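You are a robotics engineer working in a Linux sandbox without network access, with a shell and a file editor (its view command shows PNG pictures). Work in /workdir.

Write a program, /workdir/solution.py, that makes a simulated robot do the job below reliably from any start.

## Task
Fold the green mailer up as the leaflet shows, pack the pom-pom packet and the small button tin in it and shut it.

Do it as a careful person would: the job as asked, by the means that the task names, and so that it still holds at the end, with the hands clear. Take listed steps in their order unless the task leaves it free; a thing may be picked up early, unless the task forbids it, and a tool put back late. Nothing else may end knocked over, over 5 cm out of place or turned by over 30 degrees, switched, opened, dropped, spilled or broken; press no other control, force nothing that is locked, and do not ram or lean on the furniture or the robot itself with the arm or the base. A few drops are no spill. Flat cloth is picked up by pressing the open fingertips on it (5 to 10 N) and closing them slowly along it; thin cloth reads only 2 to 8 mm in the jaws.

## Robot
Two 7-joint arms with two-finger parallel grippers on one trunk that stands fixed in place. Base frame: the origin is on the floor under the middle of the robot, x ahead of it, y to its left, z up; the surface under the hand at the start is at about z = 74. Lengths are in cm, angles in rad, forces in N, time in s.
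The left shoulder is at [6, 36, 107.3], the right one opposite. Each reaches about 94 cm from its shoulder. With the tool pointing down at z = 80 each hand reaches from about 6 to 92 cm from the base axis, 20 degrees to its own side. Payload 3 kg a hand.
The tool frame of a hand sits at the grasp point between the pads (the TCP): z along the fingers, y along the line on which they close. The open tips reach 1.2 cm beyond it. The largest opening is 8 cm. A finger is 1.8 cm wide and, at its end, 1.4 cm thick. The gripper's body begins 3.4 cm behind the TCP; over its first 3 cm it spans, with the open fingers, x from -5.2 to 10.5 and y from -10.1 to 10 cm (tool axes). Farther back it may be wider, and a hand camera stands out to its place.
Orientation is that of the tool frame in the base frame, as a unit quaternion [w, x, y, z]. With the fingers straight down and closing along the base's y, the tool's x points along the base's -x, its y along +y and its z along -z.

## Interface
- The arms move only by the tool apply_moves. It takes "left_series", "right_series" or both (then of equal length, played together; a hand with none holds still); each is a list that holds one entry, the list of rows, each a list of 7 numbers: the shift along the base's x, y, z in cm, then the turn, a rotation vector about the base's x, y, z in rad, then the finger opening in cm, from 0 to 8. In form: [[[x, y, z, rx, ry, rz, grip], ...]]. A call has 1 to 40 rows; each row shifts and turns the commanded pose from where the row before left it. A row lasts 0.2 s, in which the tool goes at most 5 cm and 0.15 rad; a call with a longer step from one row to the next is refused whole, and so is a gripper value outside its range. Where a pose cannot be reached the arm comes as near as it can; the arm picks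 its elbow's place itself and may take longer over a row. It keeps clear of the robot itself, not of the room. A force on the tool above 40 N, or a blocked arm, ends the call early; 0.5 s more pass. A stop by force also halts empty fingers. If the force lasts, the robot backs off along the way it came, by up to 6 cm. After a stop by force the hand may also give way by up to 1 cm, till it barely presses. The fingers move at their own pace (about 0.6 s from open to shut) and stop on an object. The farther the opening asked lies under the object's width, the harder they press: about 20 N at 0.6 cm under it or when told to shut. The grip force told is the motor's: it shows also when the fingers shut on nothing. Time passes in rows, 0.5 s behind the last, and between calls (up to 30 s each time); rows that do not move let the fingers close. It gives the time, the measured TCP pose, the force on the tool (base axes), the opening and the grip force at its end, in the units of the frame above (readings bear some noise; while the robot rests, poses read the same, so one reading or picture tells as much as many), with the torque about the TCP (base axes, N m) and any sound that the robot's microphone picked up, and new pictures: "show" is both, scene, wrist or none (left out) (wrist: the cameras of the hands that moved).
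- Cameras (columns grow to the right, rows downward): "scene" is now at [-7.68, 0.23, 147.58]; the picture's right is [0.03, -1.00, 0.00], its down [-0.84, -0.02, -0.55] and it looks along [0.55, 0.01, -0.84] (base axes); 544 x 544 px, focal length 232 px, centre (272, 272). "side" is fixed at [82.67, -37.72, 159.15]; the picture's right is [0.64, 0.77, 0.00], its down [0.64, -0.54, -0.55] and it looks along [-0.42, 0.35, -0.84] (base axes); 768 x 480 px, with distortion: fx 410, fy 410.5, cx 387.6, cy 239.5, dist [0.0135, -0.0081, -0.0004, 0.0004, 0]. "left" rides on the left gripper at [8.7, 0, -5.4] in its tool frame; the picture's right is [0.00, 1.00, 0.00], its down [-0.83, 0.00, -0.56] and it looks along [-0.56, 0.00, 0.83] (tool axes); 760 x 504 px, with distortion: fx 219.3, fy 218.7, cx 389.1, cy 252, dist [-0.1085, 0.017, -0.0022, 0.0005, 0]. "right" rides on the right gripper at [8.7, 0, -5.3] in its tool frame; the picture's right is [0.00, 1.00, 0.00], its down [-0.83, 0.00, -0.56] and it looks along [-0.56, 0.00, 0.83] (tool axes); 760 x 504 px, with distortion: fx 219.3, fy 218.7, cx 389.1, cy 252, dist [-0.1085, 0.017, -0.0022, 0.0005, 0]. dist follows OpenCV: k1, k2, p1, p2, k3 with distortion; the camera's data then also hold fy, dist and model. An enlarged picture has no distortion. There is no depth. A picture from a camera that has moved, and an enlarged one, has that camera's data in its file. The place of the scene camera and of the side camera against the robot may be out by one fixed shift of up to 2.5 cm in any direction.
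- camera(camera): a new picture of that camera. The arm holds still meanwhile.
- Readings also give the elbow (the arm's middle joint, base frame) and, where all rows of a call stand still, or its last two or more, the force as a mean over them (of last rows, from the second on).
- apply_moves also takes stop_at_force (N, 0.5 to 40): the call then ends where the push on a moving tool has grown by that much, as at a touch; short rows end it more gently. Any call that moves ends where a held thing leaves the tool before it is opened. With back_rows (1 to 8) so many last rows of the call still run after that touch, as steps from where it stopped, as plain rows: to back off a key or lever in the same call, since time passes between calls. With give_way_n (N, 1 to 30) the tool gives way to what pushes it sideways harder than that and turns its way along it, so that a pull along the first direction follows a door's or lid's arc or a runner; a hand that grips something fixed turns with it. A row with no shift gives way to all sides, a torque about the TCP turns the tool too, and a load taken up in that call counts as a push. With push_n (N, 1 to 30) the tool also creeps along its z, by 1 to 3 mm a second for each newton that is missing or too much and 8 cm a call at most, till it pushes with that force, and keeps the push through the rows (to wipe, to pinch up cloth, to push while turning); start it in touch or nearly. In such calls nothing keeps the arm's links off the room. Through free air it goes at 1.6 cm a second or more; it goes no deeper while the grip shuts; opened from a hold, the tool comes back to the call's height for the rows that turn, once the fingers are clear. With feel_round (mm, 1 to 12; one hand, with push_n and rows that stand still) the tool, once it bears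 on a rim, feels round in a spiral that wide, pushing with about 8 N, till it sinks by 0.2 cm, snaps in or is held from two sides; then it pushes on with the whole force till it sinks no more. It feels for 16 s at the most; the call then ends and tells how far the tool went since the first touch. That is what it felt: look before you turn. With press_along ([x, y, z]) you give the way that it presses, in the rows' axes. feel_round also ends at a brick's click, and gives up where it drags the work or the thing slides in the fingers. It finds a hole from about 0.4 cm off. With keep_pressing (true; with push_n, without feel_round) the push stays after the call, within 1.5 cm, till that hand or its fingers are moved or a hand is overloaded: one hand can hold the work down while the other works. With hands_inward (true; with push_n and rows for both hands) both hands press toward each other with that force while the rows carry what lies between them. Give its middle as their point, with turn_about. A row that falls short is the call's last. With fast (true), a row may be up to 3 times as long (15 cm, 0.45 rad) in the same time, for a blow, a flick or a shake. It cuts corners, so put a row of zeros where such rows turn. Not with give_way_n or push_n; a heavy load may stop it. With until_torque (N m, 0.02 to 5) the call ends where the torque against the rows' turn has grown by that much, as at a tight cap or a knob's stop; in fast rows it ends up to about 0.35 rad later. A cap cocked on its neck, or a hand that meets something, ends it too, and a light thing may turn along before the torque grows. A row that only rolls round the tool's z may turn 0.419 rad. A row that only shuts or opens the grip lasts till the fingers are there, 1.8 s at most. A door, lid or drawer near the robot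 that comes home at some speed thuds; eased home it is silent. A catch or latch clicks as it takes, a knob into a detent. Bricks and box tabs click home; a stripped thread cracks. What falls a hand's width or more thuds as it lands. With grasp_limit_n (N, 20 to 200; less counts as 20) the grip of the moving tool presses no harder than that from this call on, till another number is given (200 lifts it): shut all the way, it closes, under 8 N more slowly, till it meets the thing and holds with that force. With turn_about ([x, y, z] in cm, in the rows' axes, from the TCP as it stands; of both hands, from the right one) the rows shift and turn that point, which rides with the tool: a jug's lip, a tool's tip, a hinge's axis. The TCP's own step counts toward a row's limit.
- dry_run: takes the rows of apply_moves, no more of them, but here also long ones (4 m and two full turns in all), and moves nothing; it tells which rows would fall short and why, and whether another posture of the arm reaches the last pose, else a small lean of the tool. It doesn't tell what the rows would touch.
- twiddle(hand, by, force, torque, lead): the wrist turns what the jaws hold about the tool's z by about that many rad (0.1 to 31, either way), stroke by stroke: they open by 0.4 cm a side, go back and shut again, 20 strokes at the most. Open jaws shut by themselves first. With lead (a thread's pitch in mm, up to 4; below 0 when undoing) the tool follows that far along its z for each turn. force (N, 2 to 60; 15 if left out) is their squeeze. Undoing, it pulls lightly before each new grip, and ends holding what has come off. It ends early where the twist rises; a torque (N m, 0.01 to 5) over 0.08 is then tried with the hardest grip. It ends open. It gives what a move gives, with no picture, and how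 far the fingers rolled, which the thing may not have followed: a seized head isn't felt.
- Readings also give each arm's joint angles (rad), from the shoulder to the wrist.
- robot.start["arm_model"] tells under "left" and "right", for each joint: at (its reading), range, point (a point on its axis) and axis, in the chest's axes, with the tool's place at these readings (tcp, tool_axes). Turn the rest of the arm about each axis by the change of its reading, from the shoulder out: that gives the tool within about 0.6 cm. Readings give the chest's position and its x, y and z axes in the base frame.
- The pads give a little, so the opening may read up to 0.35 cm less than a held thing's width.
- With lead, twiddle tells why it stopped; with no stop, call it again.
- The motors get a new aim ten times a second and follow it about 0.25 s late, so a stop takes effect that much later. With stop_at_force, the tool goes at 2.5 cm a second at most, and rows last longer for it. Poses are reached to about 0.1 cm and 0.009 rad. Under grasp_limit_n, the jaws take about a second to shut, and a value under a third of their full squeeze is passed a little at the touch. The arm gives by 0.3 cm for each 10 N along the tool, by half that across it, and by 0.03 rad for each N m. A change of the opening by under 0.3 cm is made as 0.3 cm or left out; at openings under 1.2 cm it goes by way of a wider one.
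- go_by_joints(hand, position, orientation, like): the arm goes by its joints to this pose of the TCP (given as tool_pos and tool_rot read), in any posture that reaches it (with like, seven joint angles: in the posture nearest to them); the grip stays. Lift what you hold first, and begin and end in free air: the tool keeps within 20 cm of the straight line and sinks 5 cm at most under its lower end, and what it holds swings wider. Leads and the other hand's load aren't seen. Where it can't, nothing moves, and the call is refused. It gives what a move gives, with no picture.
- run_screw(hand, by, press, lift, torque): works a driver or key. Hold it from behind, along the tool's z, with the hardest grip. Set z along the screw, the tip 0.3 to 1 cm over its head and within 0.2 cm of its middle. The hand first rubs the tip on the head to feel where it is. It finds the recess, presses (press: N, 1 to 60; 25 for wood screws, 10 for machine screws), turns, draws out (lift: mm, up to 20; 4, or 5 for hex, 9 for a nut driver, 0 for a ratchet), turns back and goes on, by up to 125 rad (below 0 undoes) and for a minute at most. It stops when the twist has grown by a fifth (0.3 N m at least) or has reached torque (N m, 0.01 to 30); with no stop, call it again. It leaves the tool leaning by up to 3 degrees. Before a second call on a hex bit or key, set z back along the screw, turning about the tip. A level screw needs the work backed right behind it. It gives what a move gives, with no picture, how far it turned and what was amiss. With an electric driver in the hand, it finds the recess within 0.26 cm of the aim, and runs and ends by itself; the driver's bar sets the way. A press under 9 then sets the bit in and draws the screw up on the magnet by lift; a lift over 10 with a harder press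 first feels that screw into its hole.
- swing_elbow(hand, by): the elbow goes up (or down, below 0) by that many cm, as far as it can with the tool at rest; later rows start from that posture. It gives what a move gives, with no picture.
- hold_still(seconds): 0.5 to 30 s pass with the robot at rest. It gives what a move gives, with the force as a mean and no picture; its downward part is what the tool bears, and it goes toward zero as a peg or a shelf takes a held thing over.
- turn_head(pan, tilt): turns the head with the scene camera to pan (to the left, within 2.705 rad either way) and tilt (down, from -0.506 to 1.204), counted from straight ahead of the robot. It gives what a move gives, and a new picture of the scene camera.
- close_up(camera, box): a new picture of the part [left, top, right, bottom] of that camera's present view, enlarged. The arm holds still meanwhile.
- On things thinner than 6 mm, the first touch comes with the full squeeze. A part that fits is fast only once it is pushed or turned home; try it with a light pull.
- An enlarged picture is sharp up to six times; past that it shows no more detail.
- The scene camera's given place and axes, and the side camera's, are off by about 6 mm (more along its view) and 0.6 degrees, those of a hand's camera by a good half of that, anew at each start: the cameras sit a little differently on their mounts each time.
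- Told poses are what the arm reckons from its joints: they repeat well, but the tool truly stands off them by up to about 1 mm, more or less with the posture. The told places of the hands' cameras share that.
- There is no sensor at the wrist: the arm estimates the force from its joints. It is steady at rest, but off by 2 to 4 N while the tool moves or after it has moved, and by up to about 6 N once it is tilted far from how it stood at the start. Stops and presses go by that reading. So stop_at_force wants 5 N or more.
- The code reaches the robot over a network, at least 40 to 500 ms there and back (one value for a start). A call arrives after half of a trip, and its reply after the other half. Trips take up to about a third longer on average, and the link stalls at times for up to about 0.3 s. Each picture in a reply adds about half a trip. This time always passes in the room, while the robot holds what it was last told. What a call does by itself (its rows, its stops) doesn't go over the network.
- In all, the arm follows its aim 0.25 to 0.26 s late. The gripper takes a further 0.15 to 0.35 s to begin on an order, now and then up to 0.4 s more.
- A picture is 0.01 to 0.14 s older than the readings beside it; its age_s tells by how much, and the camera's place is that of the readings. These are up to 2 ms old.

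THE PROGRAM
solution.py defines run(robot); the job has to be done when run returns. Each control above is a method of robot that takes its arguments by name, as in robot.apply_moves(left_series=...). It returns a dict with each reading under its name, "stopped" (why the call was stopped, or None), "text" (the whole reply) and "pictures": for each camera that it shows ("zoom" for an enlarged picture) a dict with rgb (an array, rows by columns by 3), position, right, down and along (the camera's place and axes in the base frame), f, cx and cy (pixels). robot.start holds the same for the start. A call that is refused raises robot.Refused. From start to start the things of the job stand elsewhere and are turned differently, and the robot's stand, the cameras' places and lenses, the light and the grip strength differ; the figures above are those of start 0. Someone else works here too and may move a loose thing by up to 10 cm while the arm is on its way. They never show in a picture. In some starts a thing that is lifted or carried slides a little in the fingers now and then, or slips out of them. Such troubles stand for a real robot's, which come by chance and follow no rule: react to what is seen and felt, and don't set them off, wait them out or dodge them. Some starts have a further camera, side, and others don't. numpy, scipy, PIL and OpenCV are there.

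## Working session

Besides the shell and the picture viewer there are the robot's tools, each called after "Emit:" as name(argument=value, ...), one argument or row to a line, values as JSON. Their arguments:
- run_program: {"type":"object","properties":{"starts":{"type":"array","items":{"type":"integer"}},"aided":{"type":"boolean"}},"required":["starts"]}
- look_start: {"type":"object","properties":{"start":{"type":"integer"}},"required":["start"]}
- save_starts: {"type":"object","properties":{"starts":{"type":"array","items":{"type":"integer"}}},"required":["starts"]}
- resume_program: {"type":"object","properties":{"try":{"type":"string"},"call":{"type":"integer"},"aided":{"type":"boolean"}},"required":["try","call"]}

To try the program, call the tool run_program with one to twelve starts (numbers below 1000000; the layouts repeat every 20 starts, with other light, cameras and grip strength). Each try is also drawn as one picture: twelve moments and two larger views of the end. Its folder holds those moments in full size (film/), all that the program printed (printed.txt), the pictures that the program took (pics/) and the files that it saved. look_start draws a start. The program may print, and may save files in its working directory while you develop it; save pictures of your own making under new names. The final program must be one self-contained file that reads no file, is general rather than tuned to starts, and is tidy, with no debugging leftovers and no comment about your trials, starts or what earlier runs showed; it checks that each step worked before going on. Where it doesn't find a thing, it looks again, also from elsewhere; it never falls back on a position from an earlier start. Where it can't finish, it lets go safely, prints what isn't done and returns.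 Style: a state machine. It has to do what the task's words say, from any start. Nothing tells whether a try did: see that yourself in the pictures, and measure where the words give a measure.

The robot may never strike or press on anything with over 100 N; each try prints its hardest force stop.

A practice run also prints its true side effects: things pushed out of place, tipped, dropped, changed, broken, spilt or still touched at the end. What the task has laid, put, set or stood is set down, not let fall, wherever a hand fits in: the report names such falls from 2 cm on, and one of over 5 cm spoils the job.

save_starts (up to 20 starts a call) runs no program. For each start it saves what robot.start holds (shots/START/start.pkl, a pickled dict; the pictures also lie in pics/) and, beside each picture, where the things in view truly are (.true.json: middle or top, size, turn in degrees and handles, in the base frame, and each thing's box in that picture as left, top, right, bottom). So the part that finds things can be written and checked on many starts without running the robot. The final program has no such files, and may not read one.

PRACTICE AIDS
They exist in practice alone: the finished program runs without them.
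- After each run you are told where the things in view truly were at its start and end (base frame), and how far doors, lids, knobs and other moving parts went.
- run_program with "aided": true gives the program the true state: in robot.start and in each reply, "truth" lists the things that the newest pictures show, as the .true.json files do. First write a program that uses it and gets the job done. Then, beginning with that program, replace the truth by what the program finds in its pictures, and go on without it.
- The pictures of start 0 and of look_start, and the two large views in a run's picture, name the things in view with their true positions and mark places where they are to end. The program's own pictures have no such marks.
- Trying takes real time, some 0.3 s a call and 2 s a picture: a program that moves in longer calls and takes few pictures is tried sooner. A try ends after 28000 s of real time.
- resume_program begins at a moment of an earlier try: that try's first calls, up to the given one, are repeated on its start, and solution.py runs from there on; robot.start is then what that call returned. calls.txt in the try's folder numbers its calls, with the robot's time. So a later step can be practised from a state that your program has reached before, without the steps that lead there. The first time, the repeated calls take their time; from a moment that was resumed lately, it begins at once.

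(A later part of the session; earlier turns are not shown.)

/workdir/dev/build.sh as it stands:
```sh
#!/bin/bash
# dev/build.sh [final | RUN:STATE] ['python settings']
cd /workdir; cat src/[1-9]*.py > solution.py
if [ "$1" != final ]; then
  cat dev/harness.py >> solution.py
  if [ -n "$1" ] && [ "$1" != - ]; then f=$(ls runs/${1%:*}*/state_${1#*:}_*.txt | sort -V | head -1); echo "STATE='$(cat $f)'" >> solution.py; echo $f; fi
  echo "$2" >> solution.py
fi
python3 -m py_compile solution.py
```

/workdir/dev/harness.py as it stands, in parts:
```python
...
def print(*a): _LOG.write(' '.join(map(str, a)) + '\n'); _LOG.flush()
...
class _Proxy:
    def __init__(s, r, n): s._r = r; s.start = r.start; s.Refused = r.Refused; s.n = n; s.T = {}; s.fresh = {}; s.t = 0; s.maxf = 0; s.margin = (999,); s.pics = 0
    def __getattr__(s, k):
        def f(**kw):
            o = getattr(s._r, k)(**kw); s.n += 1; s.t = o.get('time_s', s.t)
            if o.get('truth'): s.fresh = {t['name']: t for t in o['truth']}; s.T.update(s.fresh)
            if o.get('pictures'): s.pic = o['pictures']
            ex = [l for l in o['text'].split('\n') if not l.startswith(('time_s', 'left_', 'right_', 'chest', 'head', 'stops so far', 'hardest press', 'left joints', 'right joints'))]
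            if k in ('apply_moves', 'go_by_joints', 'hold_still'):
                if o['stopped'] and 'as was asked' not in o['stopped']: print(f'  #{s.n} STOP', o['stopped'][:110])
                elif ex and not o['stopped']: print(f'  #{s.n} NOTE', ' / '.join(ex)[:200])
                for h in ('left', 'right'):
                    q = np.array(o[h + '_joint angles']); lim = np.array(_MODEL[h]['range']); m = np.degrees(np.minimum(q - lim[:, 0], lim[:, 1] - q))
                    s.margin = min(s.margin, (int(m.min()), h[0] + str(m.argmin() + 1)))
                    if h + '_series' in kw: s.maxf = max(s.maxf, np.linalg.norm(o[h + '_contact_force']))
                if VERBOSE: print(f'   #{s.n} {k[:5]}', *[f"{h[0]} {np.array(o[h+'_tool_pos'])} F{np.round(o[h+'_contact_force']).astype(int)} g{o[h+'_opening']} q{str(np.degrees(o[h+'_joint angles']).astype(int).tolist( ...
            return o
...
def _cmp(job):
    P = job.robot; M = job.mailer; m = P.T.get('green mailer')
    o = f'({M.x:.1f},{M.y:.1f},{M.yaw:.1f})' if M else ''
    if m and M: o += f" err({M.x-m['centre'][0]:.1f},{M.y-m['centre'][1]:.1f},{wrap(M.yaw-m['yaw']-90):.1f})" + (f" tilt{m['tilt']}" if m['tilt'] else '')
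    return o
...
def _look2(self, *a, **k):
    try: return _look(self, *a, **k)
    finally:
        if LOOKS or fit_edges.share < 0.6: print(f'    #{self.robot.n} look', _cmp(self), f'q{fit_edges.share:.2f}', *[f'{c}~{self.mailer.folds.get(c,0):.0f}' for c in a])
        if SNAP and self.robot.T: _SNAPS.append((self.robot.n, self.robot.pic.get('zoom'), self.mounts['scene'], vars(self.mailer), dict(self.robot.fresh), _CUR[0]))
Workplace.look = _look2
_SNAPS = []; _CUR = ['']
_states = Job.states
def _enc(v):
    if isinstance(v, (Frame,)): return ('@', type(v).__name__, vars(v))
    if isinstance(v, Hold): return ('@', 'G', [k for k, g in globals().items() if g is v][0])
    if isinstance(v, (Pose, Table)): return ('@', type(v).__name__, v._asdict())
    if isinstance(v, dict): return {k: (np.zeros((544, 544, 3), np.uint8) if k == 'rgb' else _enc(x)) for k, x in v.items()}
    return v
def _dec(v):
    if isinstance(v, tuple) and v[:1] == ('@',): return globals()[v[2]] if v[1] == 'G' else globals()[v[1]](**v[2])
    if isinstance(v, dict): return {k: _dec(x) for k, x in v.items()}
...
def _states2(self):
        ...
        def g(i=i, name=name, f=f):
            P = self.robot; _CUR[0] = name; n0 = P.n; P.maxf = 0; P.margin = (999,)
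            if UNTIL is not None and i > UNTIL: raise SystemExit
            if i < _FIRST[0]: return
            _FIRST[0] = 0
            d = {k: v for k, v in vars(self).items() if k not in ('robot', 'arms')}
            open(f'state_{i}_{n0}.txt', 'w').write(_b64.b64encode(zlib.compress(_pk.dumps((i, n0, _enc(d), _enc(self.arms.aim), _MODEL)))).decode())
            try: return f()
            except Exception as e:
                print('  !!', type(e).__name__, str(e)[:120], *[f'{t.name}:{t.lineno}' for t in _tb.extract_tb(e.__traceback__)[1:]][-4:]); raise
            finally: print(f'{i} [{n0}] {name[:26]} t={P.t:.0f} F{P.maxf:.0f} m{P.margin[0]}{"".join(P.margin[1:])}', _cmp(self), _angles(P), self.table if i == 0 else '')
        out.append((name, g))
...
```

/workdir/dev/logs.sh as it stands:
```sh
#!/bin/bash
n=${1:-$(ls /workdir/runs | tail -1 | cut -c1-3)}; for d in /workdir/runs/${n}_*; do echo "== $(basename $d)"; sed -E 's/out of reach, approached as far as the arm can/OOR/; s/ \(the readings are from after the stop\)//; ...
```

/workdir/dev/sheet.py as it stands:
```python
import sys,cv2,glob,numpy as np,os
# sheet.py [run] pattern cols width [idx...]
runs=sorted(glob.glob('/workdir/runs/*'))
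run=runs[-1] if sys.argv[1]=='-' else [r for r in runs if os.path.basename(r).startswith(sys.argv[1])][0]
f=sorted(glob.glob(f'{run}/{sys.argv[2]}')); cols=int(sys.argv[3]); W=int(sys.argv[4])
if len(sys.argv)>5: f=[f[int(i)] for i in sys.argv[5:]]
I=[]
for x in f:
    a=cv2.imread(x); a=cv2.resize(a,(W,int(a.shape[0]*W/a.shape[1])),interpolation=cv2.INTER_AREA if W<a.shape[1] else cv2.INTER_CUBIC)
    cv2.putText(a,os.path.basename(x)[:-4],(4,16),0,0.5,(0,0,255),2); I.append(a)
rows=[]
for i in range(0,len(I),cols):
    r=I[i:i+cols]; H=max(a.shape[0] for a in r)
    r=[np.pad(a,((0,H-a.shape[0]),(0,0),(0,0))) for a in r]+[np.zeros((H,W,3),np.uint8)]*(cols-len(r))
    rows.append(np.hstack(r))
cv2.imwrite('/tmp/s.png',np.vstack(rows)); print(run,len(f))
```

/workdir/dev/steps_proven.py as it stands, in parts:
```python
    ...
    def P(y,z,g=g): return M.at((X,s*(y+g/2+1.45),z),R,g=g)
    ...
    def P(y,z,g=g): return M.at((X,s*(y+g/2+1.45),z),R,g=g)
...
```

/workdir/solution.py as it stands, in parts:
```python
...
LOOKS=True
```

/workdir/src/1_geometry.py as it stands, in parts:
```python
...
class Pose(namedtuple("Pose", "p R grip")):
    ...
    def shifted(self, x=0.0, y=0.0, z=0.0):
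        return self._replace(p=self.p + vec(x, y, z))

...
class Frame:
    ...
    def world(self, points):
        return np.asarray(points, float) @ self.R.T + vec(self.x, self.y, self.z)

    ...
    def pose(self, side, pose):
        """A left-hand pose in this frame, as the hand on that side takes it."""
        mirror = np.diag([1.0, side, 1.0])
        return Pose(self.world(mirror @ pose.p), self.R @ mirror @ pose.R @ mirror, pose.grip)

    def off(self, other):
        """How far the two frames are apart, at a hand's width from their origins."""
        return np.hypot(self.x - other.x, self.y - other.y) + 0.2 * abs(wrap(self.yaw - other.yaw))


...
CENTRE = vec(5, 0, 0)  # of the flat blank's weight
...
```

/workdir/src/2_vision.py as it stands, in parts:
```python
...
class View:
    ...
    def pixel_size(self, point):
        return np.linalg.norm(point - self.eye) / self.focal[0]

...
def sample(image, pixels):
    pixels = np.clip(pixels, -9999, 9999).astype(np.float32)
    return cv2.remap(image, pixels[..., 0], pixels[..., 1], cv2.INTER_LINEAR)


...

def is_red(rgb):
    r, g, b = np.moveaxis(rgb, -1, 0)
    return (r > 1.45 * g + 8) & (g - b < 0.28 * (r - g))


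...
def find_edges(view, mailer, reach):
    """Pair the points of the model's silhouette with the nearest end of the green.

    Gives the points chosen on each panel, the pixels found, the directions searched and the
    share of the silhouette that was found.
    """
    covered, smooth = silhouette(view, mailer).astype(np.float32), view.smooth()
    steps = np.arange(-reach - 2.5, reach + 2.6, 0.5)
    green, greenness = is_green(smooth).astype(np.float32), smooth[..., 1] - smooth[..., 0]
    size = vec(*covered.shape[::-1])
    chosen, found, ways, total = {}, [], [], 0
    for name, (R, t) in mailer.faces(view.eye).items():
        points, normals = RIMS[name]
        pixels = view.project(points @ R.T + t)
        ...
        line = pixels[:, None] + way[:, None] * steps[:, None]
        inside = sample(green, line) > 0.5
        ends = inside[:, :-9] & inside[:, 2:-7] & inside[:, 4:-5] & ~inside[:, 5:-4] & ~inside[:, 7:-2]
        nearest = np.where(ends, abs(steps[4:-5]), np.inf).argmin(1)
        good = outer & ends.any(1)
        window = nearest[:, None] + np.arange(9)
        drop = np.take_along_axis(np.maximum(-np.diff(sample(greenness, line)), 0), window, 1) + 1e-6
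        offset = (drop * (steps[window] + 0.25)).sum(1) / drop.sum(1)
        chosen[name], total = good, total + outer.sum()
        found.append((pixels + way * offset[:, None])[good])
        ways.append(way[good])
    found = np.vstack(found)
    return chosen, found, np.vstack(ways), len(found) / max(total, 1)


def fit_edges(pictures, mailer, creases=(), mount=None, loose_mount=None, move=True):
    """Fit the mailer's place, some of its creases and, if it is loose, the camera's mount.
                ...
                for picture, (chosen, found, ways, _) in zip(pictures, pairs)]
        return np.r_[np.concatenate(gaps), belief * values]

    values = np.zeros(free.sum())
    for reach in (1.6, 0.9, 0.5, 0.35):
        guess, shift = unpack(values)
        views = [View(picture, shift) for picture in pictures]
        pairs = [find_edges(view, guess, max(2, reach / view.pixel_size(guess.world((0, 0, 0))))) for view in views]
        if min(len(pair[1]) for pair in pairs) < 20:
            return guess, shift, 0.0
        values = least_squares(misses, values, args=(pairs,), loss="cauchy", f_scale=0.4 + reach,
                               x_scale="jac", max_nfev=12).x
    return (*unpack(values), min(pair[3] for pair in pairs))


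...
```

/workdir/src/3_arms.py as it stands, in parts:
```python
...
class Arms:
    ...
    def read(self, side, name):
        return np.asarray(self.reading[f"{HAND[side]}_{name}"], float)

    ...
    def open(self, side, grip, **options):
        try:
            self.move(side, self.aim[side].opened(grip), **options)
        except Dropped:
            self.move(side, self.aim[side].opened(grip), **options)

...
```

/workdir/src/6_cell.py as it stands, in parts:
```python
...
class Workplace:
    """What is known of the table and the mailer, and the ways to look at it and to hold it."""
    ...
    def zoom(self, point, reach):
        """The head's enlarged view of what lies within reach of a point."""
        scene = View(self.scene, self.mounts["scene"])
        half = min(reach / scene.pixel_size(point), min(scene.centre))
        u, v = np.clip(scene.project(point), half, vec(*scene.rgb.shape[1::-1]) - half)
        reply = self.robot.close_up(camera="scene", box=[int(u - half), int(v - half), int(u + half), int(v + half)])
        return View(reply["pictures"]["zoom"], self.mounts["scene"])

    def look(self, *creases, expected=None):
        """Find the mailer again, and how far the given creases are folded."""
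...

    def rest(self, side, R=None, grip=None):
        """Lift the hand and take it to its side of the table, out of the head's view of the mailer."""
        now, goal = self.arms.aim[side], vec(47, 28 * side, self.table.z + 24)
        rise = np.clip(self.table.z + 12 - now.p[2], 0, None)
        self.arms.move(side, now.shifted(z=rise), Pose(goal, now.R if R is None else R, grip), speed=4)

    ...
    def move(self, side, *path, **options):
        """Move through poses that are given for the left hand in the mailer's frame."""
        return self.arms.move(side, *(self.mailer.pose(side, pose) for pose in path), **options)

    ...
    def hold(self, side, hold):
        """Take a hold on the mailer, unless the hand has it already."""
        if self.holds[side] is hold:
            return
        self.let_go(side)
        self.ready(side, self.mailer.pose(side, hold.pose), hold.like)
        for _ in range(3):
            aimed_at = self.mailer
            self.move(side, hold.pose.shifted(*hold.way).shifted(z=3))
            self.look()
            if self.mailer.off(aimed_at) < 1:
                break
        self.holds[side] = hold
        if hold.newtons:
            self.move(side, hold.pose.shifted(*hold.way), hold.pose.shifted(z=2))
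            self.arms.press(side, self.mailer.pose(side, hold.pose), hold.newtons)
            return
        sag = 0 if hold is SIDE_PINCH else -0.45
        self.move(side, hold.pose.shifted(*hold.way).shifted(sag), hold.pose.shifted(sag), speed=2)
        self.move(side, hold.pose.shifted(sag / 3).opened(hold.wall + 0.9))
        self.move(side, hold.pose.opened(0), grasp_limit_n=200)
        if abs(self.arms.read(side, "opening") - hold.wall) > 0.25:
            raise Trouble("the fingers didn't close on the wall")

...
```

View /tmp/s.png

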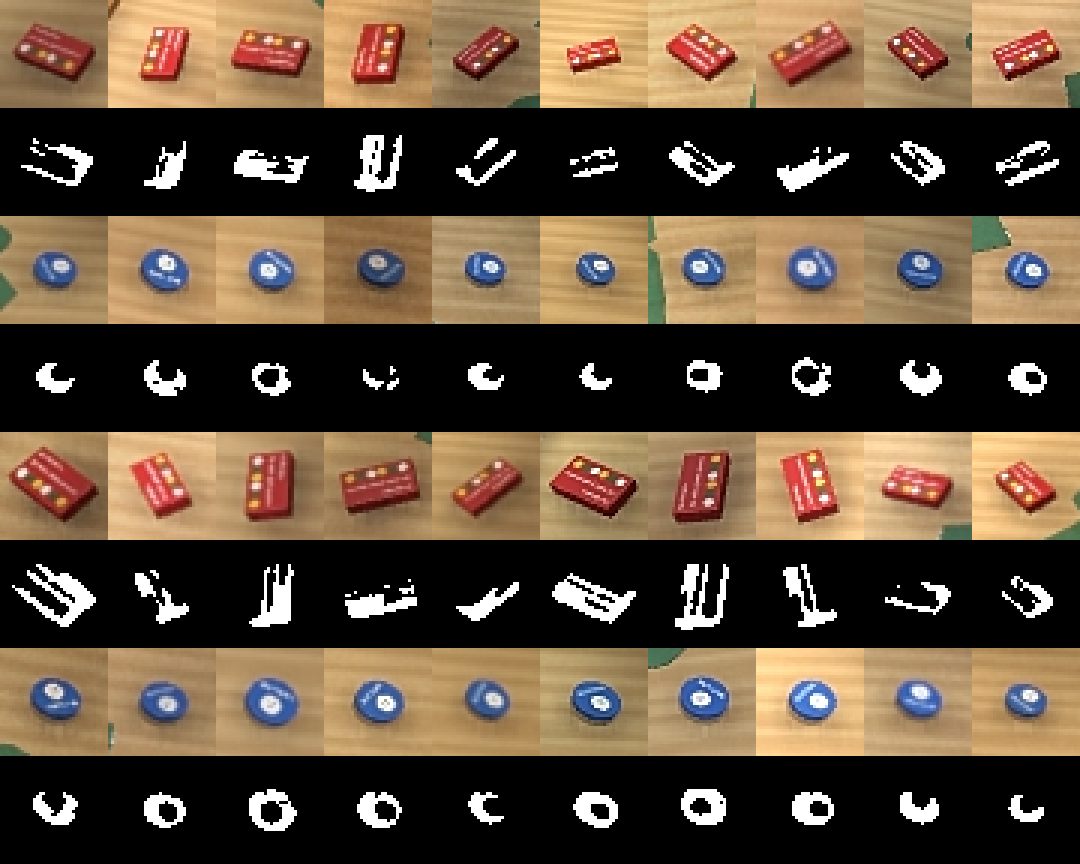

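```bash
cd /workdir; python3 dev/sheet.py - 'pics/1[0-9][0-9]_zoom.png' 3 400 -5 -4 -3
```

```text
/workdir/runs/054_start32 3
```

View /tmp/s.png

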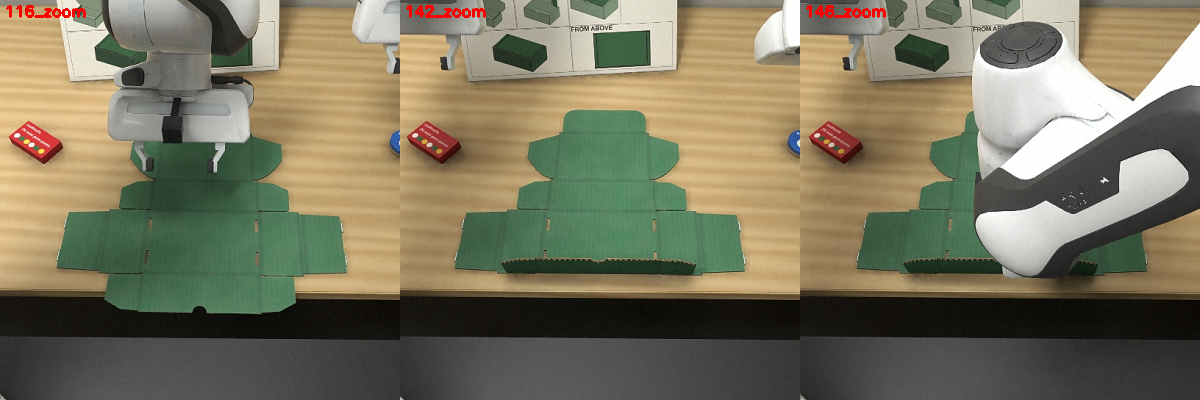

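```bash
cd /workdir; python3 - <<'E'
p='src/2_vision.py'; s=open(p).read()
s=s.replace('''def is_red(rgb):''','''def is_wood(rgb):
    r, g, b = np.moveaxis(rgb, -1, 0)
    return (r > 1.3 * b + 8) & (r > g)


def is_red(rgb):''')
s=s.replace("""    share of the silhouette that was found.
""","""    share of the silhouette that was found, of as much as nothing hides.
""")
s=s.replace("""        chosen[name], total = good, total + outer.sum()
""","""        open_to_view = inside[:, -1] | is_wood(sample(smooth, line[:, :1])[:, 0])
        chosen[name], total = good, total + (good | outer & open_to_view).sum()
""")
s=s.replace("if min(len(pair[1]) for pair in pairs) < 20:","if min(len(pair[1]) for pair in pairs) < 30:")
open(p,'w').write(s)
p='src/6_cell.py'; s=open(p).read()
s=s.replace("""            aimed_at = self.mailer
            self.move(side, hold.pose.shifted(*hold.way).shifted(z=3))
            self.look()
            if self.mailer.off(aimed_at) < 1:
                break
""","""            self.move(side, hold.pose.shifted(*hold.way).shifted(z=3))
            if self.in_place():
                break
            self.rest(side)
            self.look()
""")
s=s.replace('''    def rest(self, side,''','''    def in_place(self):
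        """Whether what the hands leave to be seen of the mailer agrees with where it was."""
        view = self.zoom(self.mailer.world((5, 0, 4)), 32)
        return find_edges(view, self.mailer, 0.6 / view.pixel_size(self.mailer.world(CENTRE)))[3] > 0.6

    def rest(self, side,''')
open(p,'w').write(s)
p='dev/harness.py'; s=open(p).read()
s=s.replace("Workplace.look = _look2\n","""Workplace.look = _look2
_edges = find_edges
def find_edges(*a, **k):
    o = _edges(*a, **k); find_edges.last = f'q{o[3]:.2f} n{len(o[1])}'; return o
_inpl = Workplace.in_place
def _inpl2(self):
    o = _inpl(self)
    if LOOKS or not o: print(f'    #{self.robot.n} in_place', o, find_edges.last, _cmp(self))
    return o
Workplace.in_place = _inpl2
""").replace("f'q{fit_edges.share:.2f}'","find_edges.last")
open(p,'w').write(s)
E
dev/build.sh 054:5 'LOOKS=True'
```

```text
runs/054_start32/state_5_117.txt
```

Emit:
resume_program(
  try="054_start32",
  call=117,
  aided=true,
)

```text
start 32: the program ran to its end; ended at 598 s after 190 calls; force stops 0; side effects: kit mailer front is still touched; pressed on wallx- with the arm or base; picture: runs/055_start32/film.png
truly, at the start (base frame, cm): green mailer middle [35.2, 4.0, 74.1], turned -106.0 degrees; pom-pom packet middle [42.8, 40.3, 74.9], turned -169.0 degrees; green mailer inside top [35.6, 3.9, 74.3], turned -106.0 degrees; small button tin middle [31.2, -28.9, 74.9], turned -120.0 degrees; end board middle [45.5, 55.3, 79.1], turned -90.0 degrees; green mailer tuck flap middle [60.0, -2.9, 74.1], turned to -0.0 degrees (shut 90.0, open 0.0); green mailer right lid wing middle [49.2, -10.8, 74.1], turned to 0.0 degrees (shut 90.0, open 0.0); green mailer left inner wall middle [40.5, 22.7, 74.1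], turned to 0.0 degrees (shut 90.0, open 0.0); green mailer left wall top middle [39.5, 19.4, 74.1], turned to 0.0 degrees (shut 90.0, open 0.0); green mailer lid middle [52.0, -0.7, 74.1], turned to -0.0 degrees (shut 90.0, open 0.0); green mailer left outer wall middle [38.6, 16.1, 74.1], turned to -0.0 degrees (shut 90.0, open 0.0); green mailer left back ear middle [46.7, 12.7, 74.1], turned to 0.0 degrees (shut 90.0, open 0.0); locking pin middle [51.3, 63.7, 76.6], turned -90.0 degrees; mailer leaflet middle [79.6, 10.0, 87.3], turned -85.0 degrees; green mailer right back ear middle [40.5, -9.4, 74.1], turned to 0.0 degrees (shut 90.0, open 0.0); rod rest middle [45.5, 62.5, 75.5], turned -90.0 degrees
truly, at the end (base frame, cm): green mailer middle [47.3, 0.5, 74.2], turned -90.0 degrees; pom-pom packet middle [51.8, 33.3, 74.9], turned -125.0 degrees; green mailer inside top [47.7, 0.5, 74.3], turned -90.0 degrees; small button tin middle [51.9, -33.4, 74.9], turned -119.0 degrees; green mailer left front ear middle [44.0, 9.9, 77.3], turned to 79.3 degrees (shut 90.0, open 0.0); green mailer front wall middle [41.6, 0.5, 77.4], turned to 89.4 degrees (shut 90.0, open 0.0); green mailer left back ear middle [50.7, 9.4, 77.4], turned to 91.6 degrees (shut 90.0, open 0.0); green mailer left outer wall middle [47.2, 13.0, 74.2], turned to 0.3 degrees (shut 90.0, open 0.0); green mailer left wall top middle [47.2, 16.5, 74.3], turned to 0.0 degrees (shut 90.0, open 0.0); green mailer back wall middle [53.2, 0.5, 77.3], turned to 84.8 degrees (shut 90.0, open 0.0); green mailer left lid wing middle [54.0, 11.1, 86.0], turned to -1.3 degrees (shut 90.0, open 0.0); green mailer lid middle [54.0, 0.5, 85.9], turned to 0.8 degrees (shut 90.0, open 0.0); green mailer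 left inner wall middle [47.2, 19.9, 74.3], turned to 0.2 degrees (shut 90.0, open 0.0); green mailer right front ear middle [44.2, -8.7, 77.3], turned to 86.1 degrees (shut 90.0, open 0.0); green mailer right inner wall middle [47.4, -9.7, 80.4], turned to 61.2 degrees (shut 90.0, open 0.0); green mailer right back ear middle [50.8, -8.6, 77.4], turned to 88.1 degrees (shut 90.0, open 0.0)
truly, parts that move: green mailer tuck flap turns from 90 (shut) to 0 (open) degrees: -0 at the start, -0 to 5.8 on the way, 1.5 at the end; green mailer right lid wing turns from 90 (shut) to 0 (open) degrees: 0 at the start, 0 to 0.1 on the way, 0.1 at the end; green mailer left inner wall turns from 90 (shut) to 0 (open) degrees: 0 at the start, 0 to 0.8 on the way, 0.2 at the end; green mailer left wall top turns from 90 (shut) to 0 (open) degrees: 0 at the start, -0.2 to 0.6 on the way, 0 at the end; green mailer lid turns from 90 (shut) to 0 (open) degrees: -0 at the start, -0 to 9.5 on the way, 0.8 at the end; green mailer left outer wall turns from 90 (shut) to 0 (open) degrees: -0 at the start, -1.1 to 1.2 on the way, 0.3 at the end; green mailer left back ear turns from 90 (shut) to 0 (open) degrees: 0 at the start, -41.3 to 156.8 on the way, 91.6 at the end; green mailer right back ear turns from 90 (shut) to 0 (open) degrees: 0 at the start, -41.3 to 159.2 on the way, 88.1 at the end
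```

```bash
cd /workdir; dev/logs.sh
```

```text
== 055_start32
    #121 in_place True q1.00 n210 (32.3,2.6,-0.3) err(0.2,0.1,-0.3)
    #126 look (38.3,-0.1,-0.0) err(0.2,-0.0,-0.0) q1.00 n197
    #133 in_place True q1.00 n273 (38.3,-0.1,-0.0) err(0.2,-0.0,-0.0)
    #140 in_place True q0.99 n221 (38.3,-0.1,-0.0) err(-0.0,0.1,-0.0)
    #155 look (38.7,-0.1,0.1) err(0.4,-0.0,0.1) q0.91 n207 back~28
5 [117] loosen the back wall t=254 F15 m9r4 (38.7,-0.1,0.1) err(0.4,-0.0,0.1) back=28 front=90 
    #159 in_place True q0.91 n208 (38.7,-0.1,0.1) err(0.4,-0.0,0.1)
    #169 look (38.5,-0.1,-0.3) err(0.2,0.1,-0.3) q0.94 n305 back~27
    #180 look (38.2,-0.1,-1.3) err(0.2,0.1,-0.3) q0.93 n266 back~90
6 [155] raise the back wall t=317 F26 m9l4 (38.2,-0.1,-1.3) err(0.2,0.1,-0.3) back=89 front=81 Lbe=-19 Rbe=-19 
    #187 in_place False q0.21 n49 (38.2,-0.1,-1.3) err(-0.2,-2.1,-6.3)
    #189 look (38.7,2.1,4.5) err(0.3,0.1,-0.5) q0.91 n278
    #191 in_place True q0.78 n155 (38.7,2.1,4.5) err(0.3,-0.7,-2.5)
    #196 look (47.1,0.5,0.1) err(0.2,0.0,0.1) q0.72 n166
7 [180] bring the mailer within ea t=349 F4 m9l4 (47.1,0.5,0.1) err(0.3,0.0,0.1) back=84 front=83 Lbe=-19 Rbe=-18 
    #203 in_place True q0.70 n221 (47.1,0.5,0.1) err(0.3,0.0,0.1)
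    #221 look (47.0,0.7,-0.2) err(0.2,0.1,-0.2) q0.60 n190
8 [199] turn in the right back ear t=388 F15 m17r4 (47.0,0.7,-0.2) err(0.2,0.1,-0.2) back=70 front=83 Lbe=-18 
    #232 look (47.2,0.8,-0.1) err(0.3,0.2,-1.1) q0.67 n202
9 [221] turn in the right front ea t=418 F3 m17r4 (47.2,0.8,-0.1) err(0.3,0.2,-1.1) back=71 front=75 Lbe=-17 
    #239 in_place True q0.64 n215 (47.2,0.8,-0.1) err(0.3,0.2,-1.1)
    #255 look (47.0,0.6,0.4) err(0.2,-0.0,-0.6) q0.63 n197
10 [232] turn in the left back ear t=466 F17 m17l4 (47.0,0.6,0.4) err(0.2,-0.0,-0.6) back=68 front=75 Rbe=93 Rfe=81 
    #264 look (47.2,0.5,0.1) err(0.3,-0.1,0.1) q0.61 n185
11 [255] turn in the left front ear t=496 F5 m17l4 (47.2,0.5,0.1) err(0.3,-0.1,0.1) back=68 front=74 Rbe=93 Rfe=81 
    #271 in_place True q0.71 n200 (47.2,0.5,0.1) err(0.3,-0.1,0.1)
    #291 look (47.6,0.4,-0.6) err(0.2,-0.4,-0.6) q0.73 n139
12 [264] raise the right side wall t=562 F10 m21r4 (47.6,0.4,-0.6) err(0.2,-0.4,-0.6) back=82 front=90 Lbe=92 Lfe=79 Rfe=86 Ro=44 
  #307 STOP stopped in row 7 (right hand): the arm was blocked (forearm on something outside)
  !! Trouble stopped in row 7 (right hand): the arm was blocked (forearm on something outside)
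13 [291] lock the right side wall t=598 F10 m13r7 (47.6,0.4,-0.6) err(0.3,-0.1,-0.6) back=85 front=89 Lbe=92 Rbe=88 Lfe=79 Rfe=86 Ri=61 
```

```bash
cd /workdir; ls runs/055*/film; tail -5 runs/055*/calls.txt | cut -c1-300
```

```text
00_0s.png
01_24s.png
02_53s.png
03_77s.png
04_103s.png
05_130s.png
06_182s.png
07_229s.png
08_292s.png
09_375s.png
10_493s.png
11_598s.png
303 589.4 s apply_moves
304 591.0 s hold_still
305 593.1 s apply_moves
306 594.6 s apply_moves
307 597.8 s apply_moves
```

View /workdir/runs/055_start32/film.png

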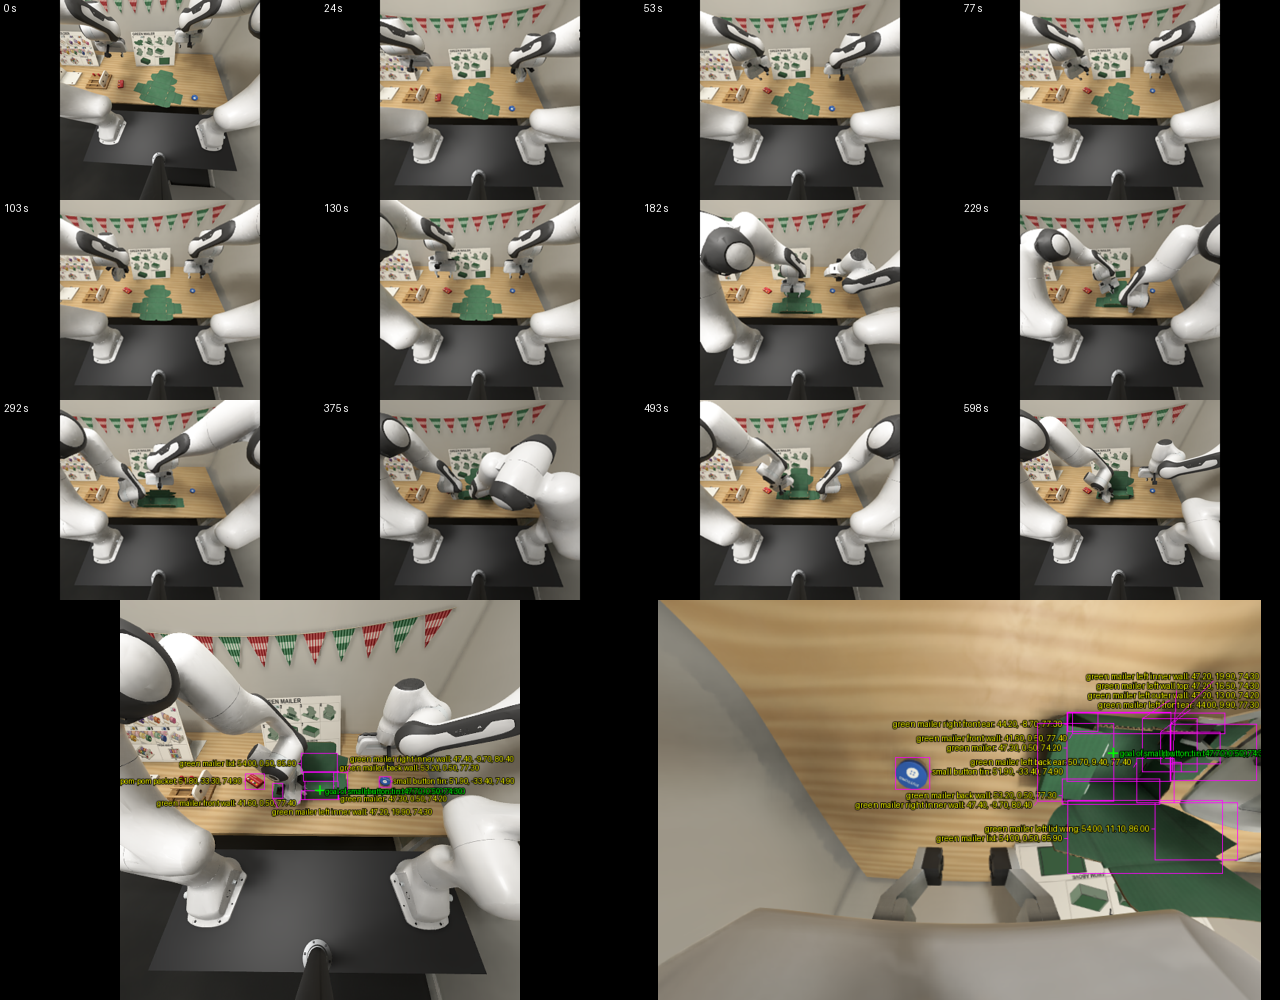

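```bash
cd /workdir; python3 - <<'E'
p='dev/harness.py'; s=open(p).read()
s=s.replace("                    if h + '_series' in kw: s.maxf","                    s.elb = max(s.elb, -o['right_elbow'][1])\n                    if h + '_series' in kw: s.maxf").replace("s.pics = 0","s.pics = 0; s.elb = 0").replace("P.maxf = 0; P.margin","P.maxf = 0; P.elb = 0; P.margin").replace("F{P.maxf:.0f} m","F{P.maxf:.0f} e{P.elb:.0f} m")
s=s.replace("""replace(' ','')}" for h in""","""replace(' ','')} e{o[h+'_elbow'][1]:.0f}" for h in""")
open(p,'w').write(s)
E
dev/build.sh 055:13 'LOOKS=True;VERBOSE=True'; grep -n "def roll_wps" -A22 dev/steps_proven.py | tail -60; grep -n "def lock\|def roll\|def side\|def finish" dev/steps_proven.py
```

```text
runs/055_start32/state_13_291.txt
181:def roll_wps(ln=19):
182-    R=lean(180,ln,180); tipz=1.2*cs(ln)[0]+0.7*cs(ln)[1]
183-    def P(y,z,g): return (A(np.interp(z,(5,10),(-1.5,-3)),y+g/2,z+tipz),R,g)
184-    def arc(a): c,sn=cs(a); return P(9.32+13.2*c+0.15*sn+1.45,13.2*sn-2.0,4.9)
185-    def roll(f,r): c,sn=cs(f); c2,s2=cs(f/2); return P(9.32-0.68*s2-r*sn+0.15*c+1.45,6.46+0.68*c2+r*c+0.15*sn,4.9)
186-    def fork(f,r=4.05): c,sn=cs(f); y=8.64-r*c-0.15*sn; return P(y,6.55-r*sn+0.15*c,9.5-y)
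187-    return [arc(a) for a in range(38,91,4)],[roll(f,np.interp(f,(0,90),(4.7,5.4))) for f in range(10,91,10)],[fork(f) for f in (10,25,40,50,60,70,80)]
188-def roll_side(b,M,s):
189-    h=HAND[s]; P=lambda w,d=(0,0,0),g=None: put(M,s,w,d,g); a,r,f=roll_wps()
190-    b.go(**{h:[P(a[0],(0,0,8)),P(a[0])]},v=2); b.go(**{h:[P(w) for w in a]},v=0.8,tag='90',show='scene')
191-    b.go(**{h:[P(w) for w in r]},v=0.6,tag='roll90',show='scene')
192-    for i,w in enumerate(f): b.go(**{h:P(w)},v=0.25,tag=f'fork{i}',show='scene')
193-    w=(A(-1.5,9,f[-1][0][2]),f[-1][1],1.0); b.go(**{h:P(w)},v=0.15,tag='g1',show='scene')
194-    for dz in np.arange(0.3,2,0.3):
195-        b.go(**{h:P(w,(0,0,-dz))},v=0.1,tag=f'dz{dz:.1f}')
196-        if b.force(h)[2]>18 or 'click' in b.last['text']: break
197-    b.go(**{h:P(w,(0,0,-dz),g=0.3)},show='both',tag='shut')
198-    b.go(**{h:P(w,(0,0,-dz+0.3),g=3)},tag='open'); b.go(**{h:P(w,(0,0,9),g=3)}); b.go(**{h:park(M,s)}); look(b,'side done')
199:def roll_wps():
200-    def P(y,z,g,ln=19): return (A(np.interp(z,(5,10),(-1.8,-3)),y+g/2,z+1.2*cs(ln)[0]+0.7*cs(ln)[1]),lean(180,ln,180),g)
201-    def arc(a): c,sn=cs(a); return P(9.32+13.2*c+0.15*sn+1.45,13.2*sn-2.0,4.9)
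202-    def roll(f,r): c,sn=cs(f); c2,s2=cs(f/2); return P(9.32-0.68*s2-r*sn+0.15*c+1.45,6.46+0.68*c2+r*c+0.15*sn,4.9)
203-    def fork(f,r=4.05): c,sn=cs(f); y=8.64-r*c-0.15*sn; return P(y,6.55-r*sn+0.15*c,9.5-y,np.interp(f,(10,50),(19,4)))
204-    return [arc(a) for a in range(38,91,4)],[roll(f,np.interp(f,(0,90),(4.7,5.4))) for f in range(10,91,10)],[fork(f) for f in (10,25,40,50,60,70)]
205-def roll_side(b,M,s):
206-    h=HAND[s]; P=lambda w,d=(0,0,0),g=None: put(M,s,w,d,g); a,r,f=roll_wps()
207-    b.go(**{h:[P(a[0],(0,0,8)),P(a[0])]},v=2); b.go(**{h:[P(w) for w in a]},v=0.8,tag='90',show='scene')
208-    b.go(**{h:[P(w) for w in r]},v=0.6,tag='roll90',show='scene')
209-    for i,w in enumerate(f): b.go(**{h:P(w)},v=0.25,tag=f'fork{i}' if i>3 else None,show='scene' if i>3 else 'none')
210-    z=f[-1][0][2]-0.2; W=lambda g,y: (A(-1.8,y,z),f[-1][1],g)
211-    for g,y in ((1.8,8.6),(1.4,8.75),(0.9,8.9),(0,9)): b.go(**{h:P(W(g,y))},v=0.1,tag=f'g{g}',show='scene')
212-    b.wait(1,'wait'); b.go(**{h:P(W(0,9))},grasp_limit_n=70,tag='70N',show='scene'); w=W(0,9)
213-    b.go(**{h:P(w,(0,0,0.3))},v=0.05,tag='up',show='scene')
214-    for dz in np.arange(0.2,2,0.3):
215-        b.go(**{h:P(w,(0,0,-dz))},v=0.1,tag=f'dz{dz:.1f}')
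216-        if b.force(h)[2]>22 or 'click' in b.last['text']: break
217-    b.go(**{h:P(w,(0,0,-dz),g=2)},show='both',tag='open')
218-    b.go(**{h:P(w,(0,0,-dz+0.6),g=3)}); b.go(**{h:P(w,(-1,0,9),g=3)}); b.go(**{h:park(M,s)}); look(b,'side done')
219-def pinch_wp(M,s,z=5.2,g=None,y=5.9,x=-5.65): return M.at((x,s*y,z),lean(s*90,36,s*90),g=g)
220-def raise_side(b,M,s,lift=3.0):
221-    h=HAND[s]; o=HAND[-s]; P=lambda w,d=(0,0,0),g=None: put(M,s,w,d,g); H=b.cmd[o]
108:def roll_side(b,M,s):
112:    def roll(f,r):
148:def roll_side(b,M,s,X=-0.7,ln=10):
152:    def roll(f,r):
181:def roll_wps(ln=19):
185:    def roll(f,r): c,sn=cs(f); c2,s2=cs(f/2); return P(9.32-0.68*s2-r*sn+0.15*c+1.45,6.46+0.68*c2+r*c+0.15*sn,4.9)
188:def roll_side(b,M,s):
199:def roll_wps():
202:    def roll(f,r): c,sn=cs(f); c2,s2=cs(f/2); return P(9.32-0.68*s2-r*sn+0.15*c+1.45,6.46+0.68*c2+r*c+0.15*sn,4.9)
205:def roll_side(b,M,s):
231:def roll_side(b,M,s):
246:def side_wp(M,s,z=0,y=9.25,g=8): return M.at((0,s*y,6.65+z),lean(s*90,60,s*90),tip=(0.9,0,1.0),g=g)
295:def side_hold(b,M,s,F=18):
297:def side_off(b,M,s):
312:def side_wp(M,s,z=0,y=9.1,g=8,ln=76): return M.at((0,s*y,6.65+z),lean(s*90,ln,s*90),tip=(0.9,0,1.0),g=g)
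319:def side_hold(b,M,s,F=18):
336:def side_wp(M,s,z=0,y=9.15,g=8,ln=78): return M.at((0,s*y,6.6+z),lean(s*90,ln,-s*90),tip=(-0.9,0,1.0),g=g)
337:def side_hold(b,M,s,F=16):
```

Emit:
resume_program(
  try="055_start32",
  call=291,
  aided=true,
)

```text
start 32: the program ran to its end; ended at 598 s after 16 calls; force stops 0; side effects: kit mailer front is still touched; picture: runs/056_start32/film.png
truly, at the start (base frame, cm): green mailer middle [35.2, 4.0, 74.1], turned -106.0 degrees; pom-pom packet middle [42.8, 40.3, 74.9], turned -169.0 degrees; green mailer inside top [35.6, 3.9, 74.3], turned -106.0 degrees; small button tin middle [31.2, -28.9, 74.9], turned -120.0 degrees; end board middle [45.5, 55.3, 79.1], turned -90.0 degrees; green mailer tuck flap middle [60.0, -2.9, 74.1], turned to -0.0 degrees (shut 90.0, open 0.0); green mailer right lid wing middle [49.2, -10.8, 74.1], turned to 0.0 degrees (shut 90.0, open 0.0); green mailer left inner wall middle [40.5, 22.7, 74.1], turned to 0.0 degrees (shut 90.0, open 0.0); green mailer left wall top middle [39.5, 19.4, 74.1], turned to 0.0 degrees (shut 90.0, open 0.0); green mailer lid middle [52.0, -0.7, 74.1], turned to -0.0 degrees (shut 90.0, open 0.0); green mailer left outer wall middle [38.6, 16.1, 74.1], turned to -0.0 degrees (shut 90.0, open 0.0); green mailer left back ear middle [46.7, 12.7, 74.1], turned to 0.0 degrees (shut 90.0, open 0.0); locking pin middle [51.3, 63.7, 76.6], turned -90.0 degrees; mailer leaflet middle [79.6, 10.0, 87.3], turned -85.0 degrees; green mailer right back ear middle [40.5, -9.4, 74.1], turned to 0.0 degrees (shut 90.0, open 0.0); rod rest middle [45.5, 62.5, 75.5], turned -90.0 degrees
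truly, at the end (base frame, cm): green mailer middle [47.3, 0.7, 74.2], turned -90.0 degrees; pom-pom packet middle [51.8, 33.3, 74.9], turned -125.0 degrees; green mailer inside top [47.7, 0.7, 74.3], turned -90.0 degrees; small button tin middle [51.9, -33.4, 74.9], turned -119.0 degrees; green mailer left front ear middle [44.1, 10.2, 77.2], turned to 79.0 degrees (shut 90.0, open 0.0); green mailer front wall middle [41.7, 0.7, 77.3], turned to 89.8 degrees (shut 90.0, open 0.0); green mailer left back ear middle [50.7, 9.6, 77.4], turned to 91.5 degrees (shut 90.0, open 0.0); green mailer left outer wall middle [47.3, 13.2, 74.2], turned to 0.4 degrees (shut 90.0, open 0.0); green mailer left wall top middle [47.3, 16.7, 74.2], turned to 0.0 degrees (shut 90.0, open 0.0); green mailer back wall middle [53.2, 0.7, 77.3], turned to 84.9 degrees (shut 90.0, open 0.0); green mailer left lid wing middle [54.0, 11.3, 85.9], turned to -1.3 degrees (shut 90.0, open 0.0); green mailer lid middle [53.9, 0.7, 85.9], turned to 0.8 degrees (shut 90.0, open 0.0); green mailer left inner wall middle [47.2, 20.1, 74.2], turned to 0.2 degrees (shut 90.0, open 0.0); green mailer right front ear middle [44.2, -8.4, 77.2], turned to 86.4 degrees (shut 90.0, open 0.0); green mailer right inner wall middle [47.4, -9.4, 80.4], turned to 61.0 degrees (shut 90.0, open 0.0); green mailer right back ear middle [50.8, -8.4, 77.4], turned to 88.1 degrees (shut 90.0, open 0.0)
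truly, parts that move: green mailer tuck flap turns from 90 (shut) to 0 (open) degrees: -0 at the start, -0 to 5.8 on the way, 1.5 at the end; green mailer right lid wing turns from 90 (shut) to 0 (open) degrees: 0 at the start, 0 to 0.1 on the way, 0.1 at the end; green mailer left inner wall turns from 90 (shut) to 0 (open) degrees: 0 at the start, 0 to 0.8 on the way, 0.2 at the end; green mailer left wall top turns from 90 (shut) to 0 (open) degrees: 0 at the start, -0.2 to 0.6 on the way, 0 at the end; green mailer lid turns from 90 (shut) to 0 (open) degrees: -0 at the start, -0 to 9.5 on the way, 0.8 at the end; green mailer left outer wall turns from 90 (shut) to 0 (open) degrees: -0 at the start, -1.1 to 1.2 on the way, 0.4 at the end; green mailer left back ear turns from 90 (shut) to 0 (open) degrees: 0 at the start, -41.3 to 157.2 on the way, 91.5 at the end; green mailer right back ear turns from 90 (shut) to 0 (open) degrees: 0 at the start, -41.3 to 159.2 on the way, 88.1 at the end
```

```bash
cd /workdir; dev/logs.sh
```

```text
== 056_start32
   #292 apply r [ 45.3  -23.27  81.49] F[0 0 2] g4.9 q[-48,23,54,149,-102,19,101] e-44
   #293 apply r [ 44.41 -12.88  86.57] F[-1 -1  1] g4.88 q[-42,15,67,149,-75,22,93] e-38
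   #294 apply r [45.19 -6.87 82.48] F[0 0 1] g4.9 q[-24,31,56,139,-86,33,104] e-38
   #295 apply r [45.37 -6.6  81.44] F[-2  0  3] g4.88 q[-22,33,54,137,-88,33,105] e-38
   #296 apply r [45.62 -6.73 80.35] F[-2  1  3] g4.6 q[-23,36,54,136,-82,34,98] e-39
   #297 apply r [45.67 -6.98 79.36] F[0 0 4] g4.12 q[-24,40,54,134,-75,35,90] e-40
   #298 apply r [45.66 -7.3  78.78] F[0 1 2] g3.68 q[-25,42,55,133,-71,37,85] e-41
   #299 apply r [45.63 -7.5  78.38] F[1 2 1] g3.01 q[-25,42,54,133,-71,36,86] e-41
   #300 apply r [45.64 -7.79 78.06] F[0 2 1] g2.44 q[-25,42,53,133,-72,36,86] e-41
   #301 apply r [45.64 -7.92 78.06] F[-2  7  4] g2.09 q[-25,42,53,134,-72,35,85] e-41
   #302 apply r [45.56 -8.13 78.16] F[-2  4  6] g1.73 q[-26,43,54,134,-73,35,86] e-41
   #303 apply r [45.61 -8.43 78.19] F[-2  4 10] g0.92 q[-27,42,54,134,-72,36,85] e-41
   #304 hold_
   #305 apply r [45.58 -8.42 78.19] F[0 3 1] g3.01 q[-27,42,54,134,-72,36,85] e-41
   #306 apply r [44.68 -8.61 86.92] F[ 1  2 -1] g3.01 q[-42,32,73,140,-57,40,76] e-43
  #307 STOP stopped in row 7 (right hand): the arm was blocked (forearm on something outside)
   #307 apply r [ 46.32 -23.43  95.45] F[0 0 1] g3.01 q[-92,36,107,149,-49,50,53] e-53
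  !! Trouble stopped in row 7 (right hand): the arm was blocked (forearm on something outside)
13 [291] lock the right side wall t=598 F11 e53 m13r7 (47.6,0.4,-0.6) err(0.3,-0.3,-0.6) back=85 front=90 Lbe=92 Rbe=88 Lfe=79 Rfe=86 Ri=61 
```

```bash
cd /workdir; sed -n 220,245p dev/steps_proven.py; grep -il click runs/04[01]*/log.txt; grep -B8 -A3 -i click runs/041*/log.txt | cut -c1-250; python3 - <<'E'
import pickle; print(pickle.load(open('/workdir/shots/3/start.pkl','rb')).keys())
E
```

```text
def raise_side(b,M,s,lift=3.0):
    h=HAND[s]; o=HAND[-s]; P=lambda w,d=(0,0,0),g=None: put(M,s,w,d,g); H=b.cmd[o]
    def pad(y,z,ln,x): R=lean(90,ln,180); return (A(x,y,z)-R@A(0,4,1.2),R,8)
    def arc(a):
        c,sn=cs(a); ln=np.interp(a,(30,90),(33,15)); cl,sl=cs(ln); x=np.interp(a,(15,60),(-4.2,-2))
        return pad(9.32+13.2*c+0.15*sn-1.5*sl+np.interp(a,(50,90),(0,0.3)),0.15+13.2*sn-1.5*cl,ln,x)
    stage(b,M,s,P(pad(24.5,8,33,-4.2)),[0,25,20,135,75,40,-55]); b.go(**{h:P(pad(24.5,6,33,-4.2))}); b.go(**{h:P(pad(24,1.15,33,-4.2)),o:up(H,lift)},v=1,tag='lifted',show='scene')
    b.go(**{h:P(pad(21.6,1.15,33,-4.2))},v=0.4)
    b.go(**{h:[P(pad(21.4,1.3,33,-4.2)),P(arc(15))],o:[up(H,0.3),up(H,-0.2)]},v=0.4)
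    b.go(**{h:[P(arc(a)) for a in range(20,91,5)]},v=0.8,show='scene'); b.wait(4,'held')
    b.go(**{h:[P(arc(a)) for a in range(85,44,-10)]+[P(arc(45),(0,1,5))]},v=1.5); look(b,'raised')
def roll_side(b,M,s):
    h=HAND[s]; P=lambda w,d=(0,0,0),g=None: put(M,s,w,d,g); a,r,f=roll_wps()
    b.go(**{h:[P(a[0],(0,0,8)),P(a[0])]},v=2); b.go(**{h:[P(w) for w in a]},v=0.8)
    b.go(**{h:[P(w) for w in r]},v=0.6,tag='roll90',show='scene')
    for i,w in enumerate(f): b.go(**{h:P(w)},v=0.25)
    z=f[-1][0][2]-0.1; W=lambda g,y: (A(-1.8,y,z),f[-1][1],g)
    for g,y in ((1.8,8.6),(1.4,8.8),(0,9)): b.go(**{h:P(W(g,y))},v=0.1,tag=f'g{g}',show='scene')
    w=W(0,9); b.wait(1,'wait'); b.go(**{h:P(w,g=3)}); b.go(**{h:P(w,(-1,0,9),g=3)}); b.go(**{h:park(M,s)}); look(b,'side done')
def home(b,h,w,like=None):
    q=Rot.from_matrix(w[1]).as_quat()
    for i in range(2):
        r=b.r.go_by_joints(hand=h,position=list(map(float,w[0])),orientation=[float(q[3]),*map(float,q[:3])],like=NOM if like is None else [float(x) for x in rad(like)]); b.last=r; b.seen(r); b.sync(h)
        if np.linalg.norm(b.cmd[h][0]-w[0])<0.3: break
        print('HOME SHORT',[l for l in r['text'].split('\n') if not l.startswith(('time_s','left_','right_','chest','head'))]); b.rep('home',[h])
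    if b.joints: b.rep('home',[h])
runs/040_start15/log.txt
dict_keys(['stopped', 'text', 'time_s', 'left_tool_pos', 'left_tool_rot', 'left_contact_force', 'left_ft_torque', 'left_opening', 'left_grip_force', 'left_joint angles', 'left_elbow', 'right_tool_pos', 'right_tool_rot', 'right_contact_force', 'right_ft_torque', 'right_opening', 'right_grip_force', 'right_joint angles', 'right_elbow', 'chest position', 'chest axes', 'head pan, tilt', 'pictures', 'arm_model'])
```

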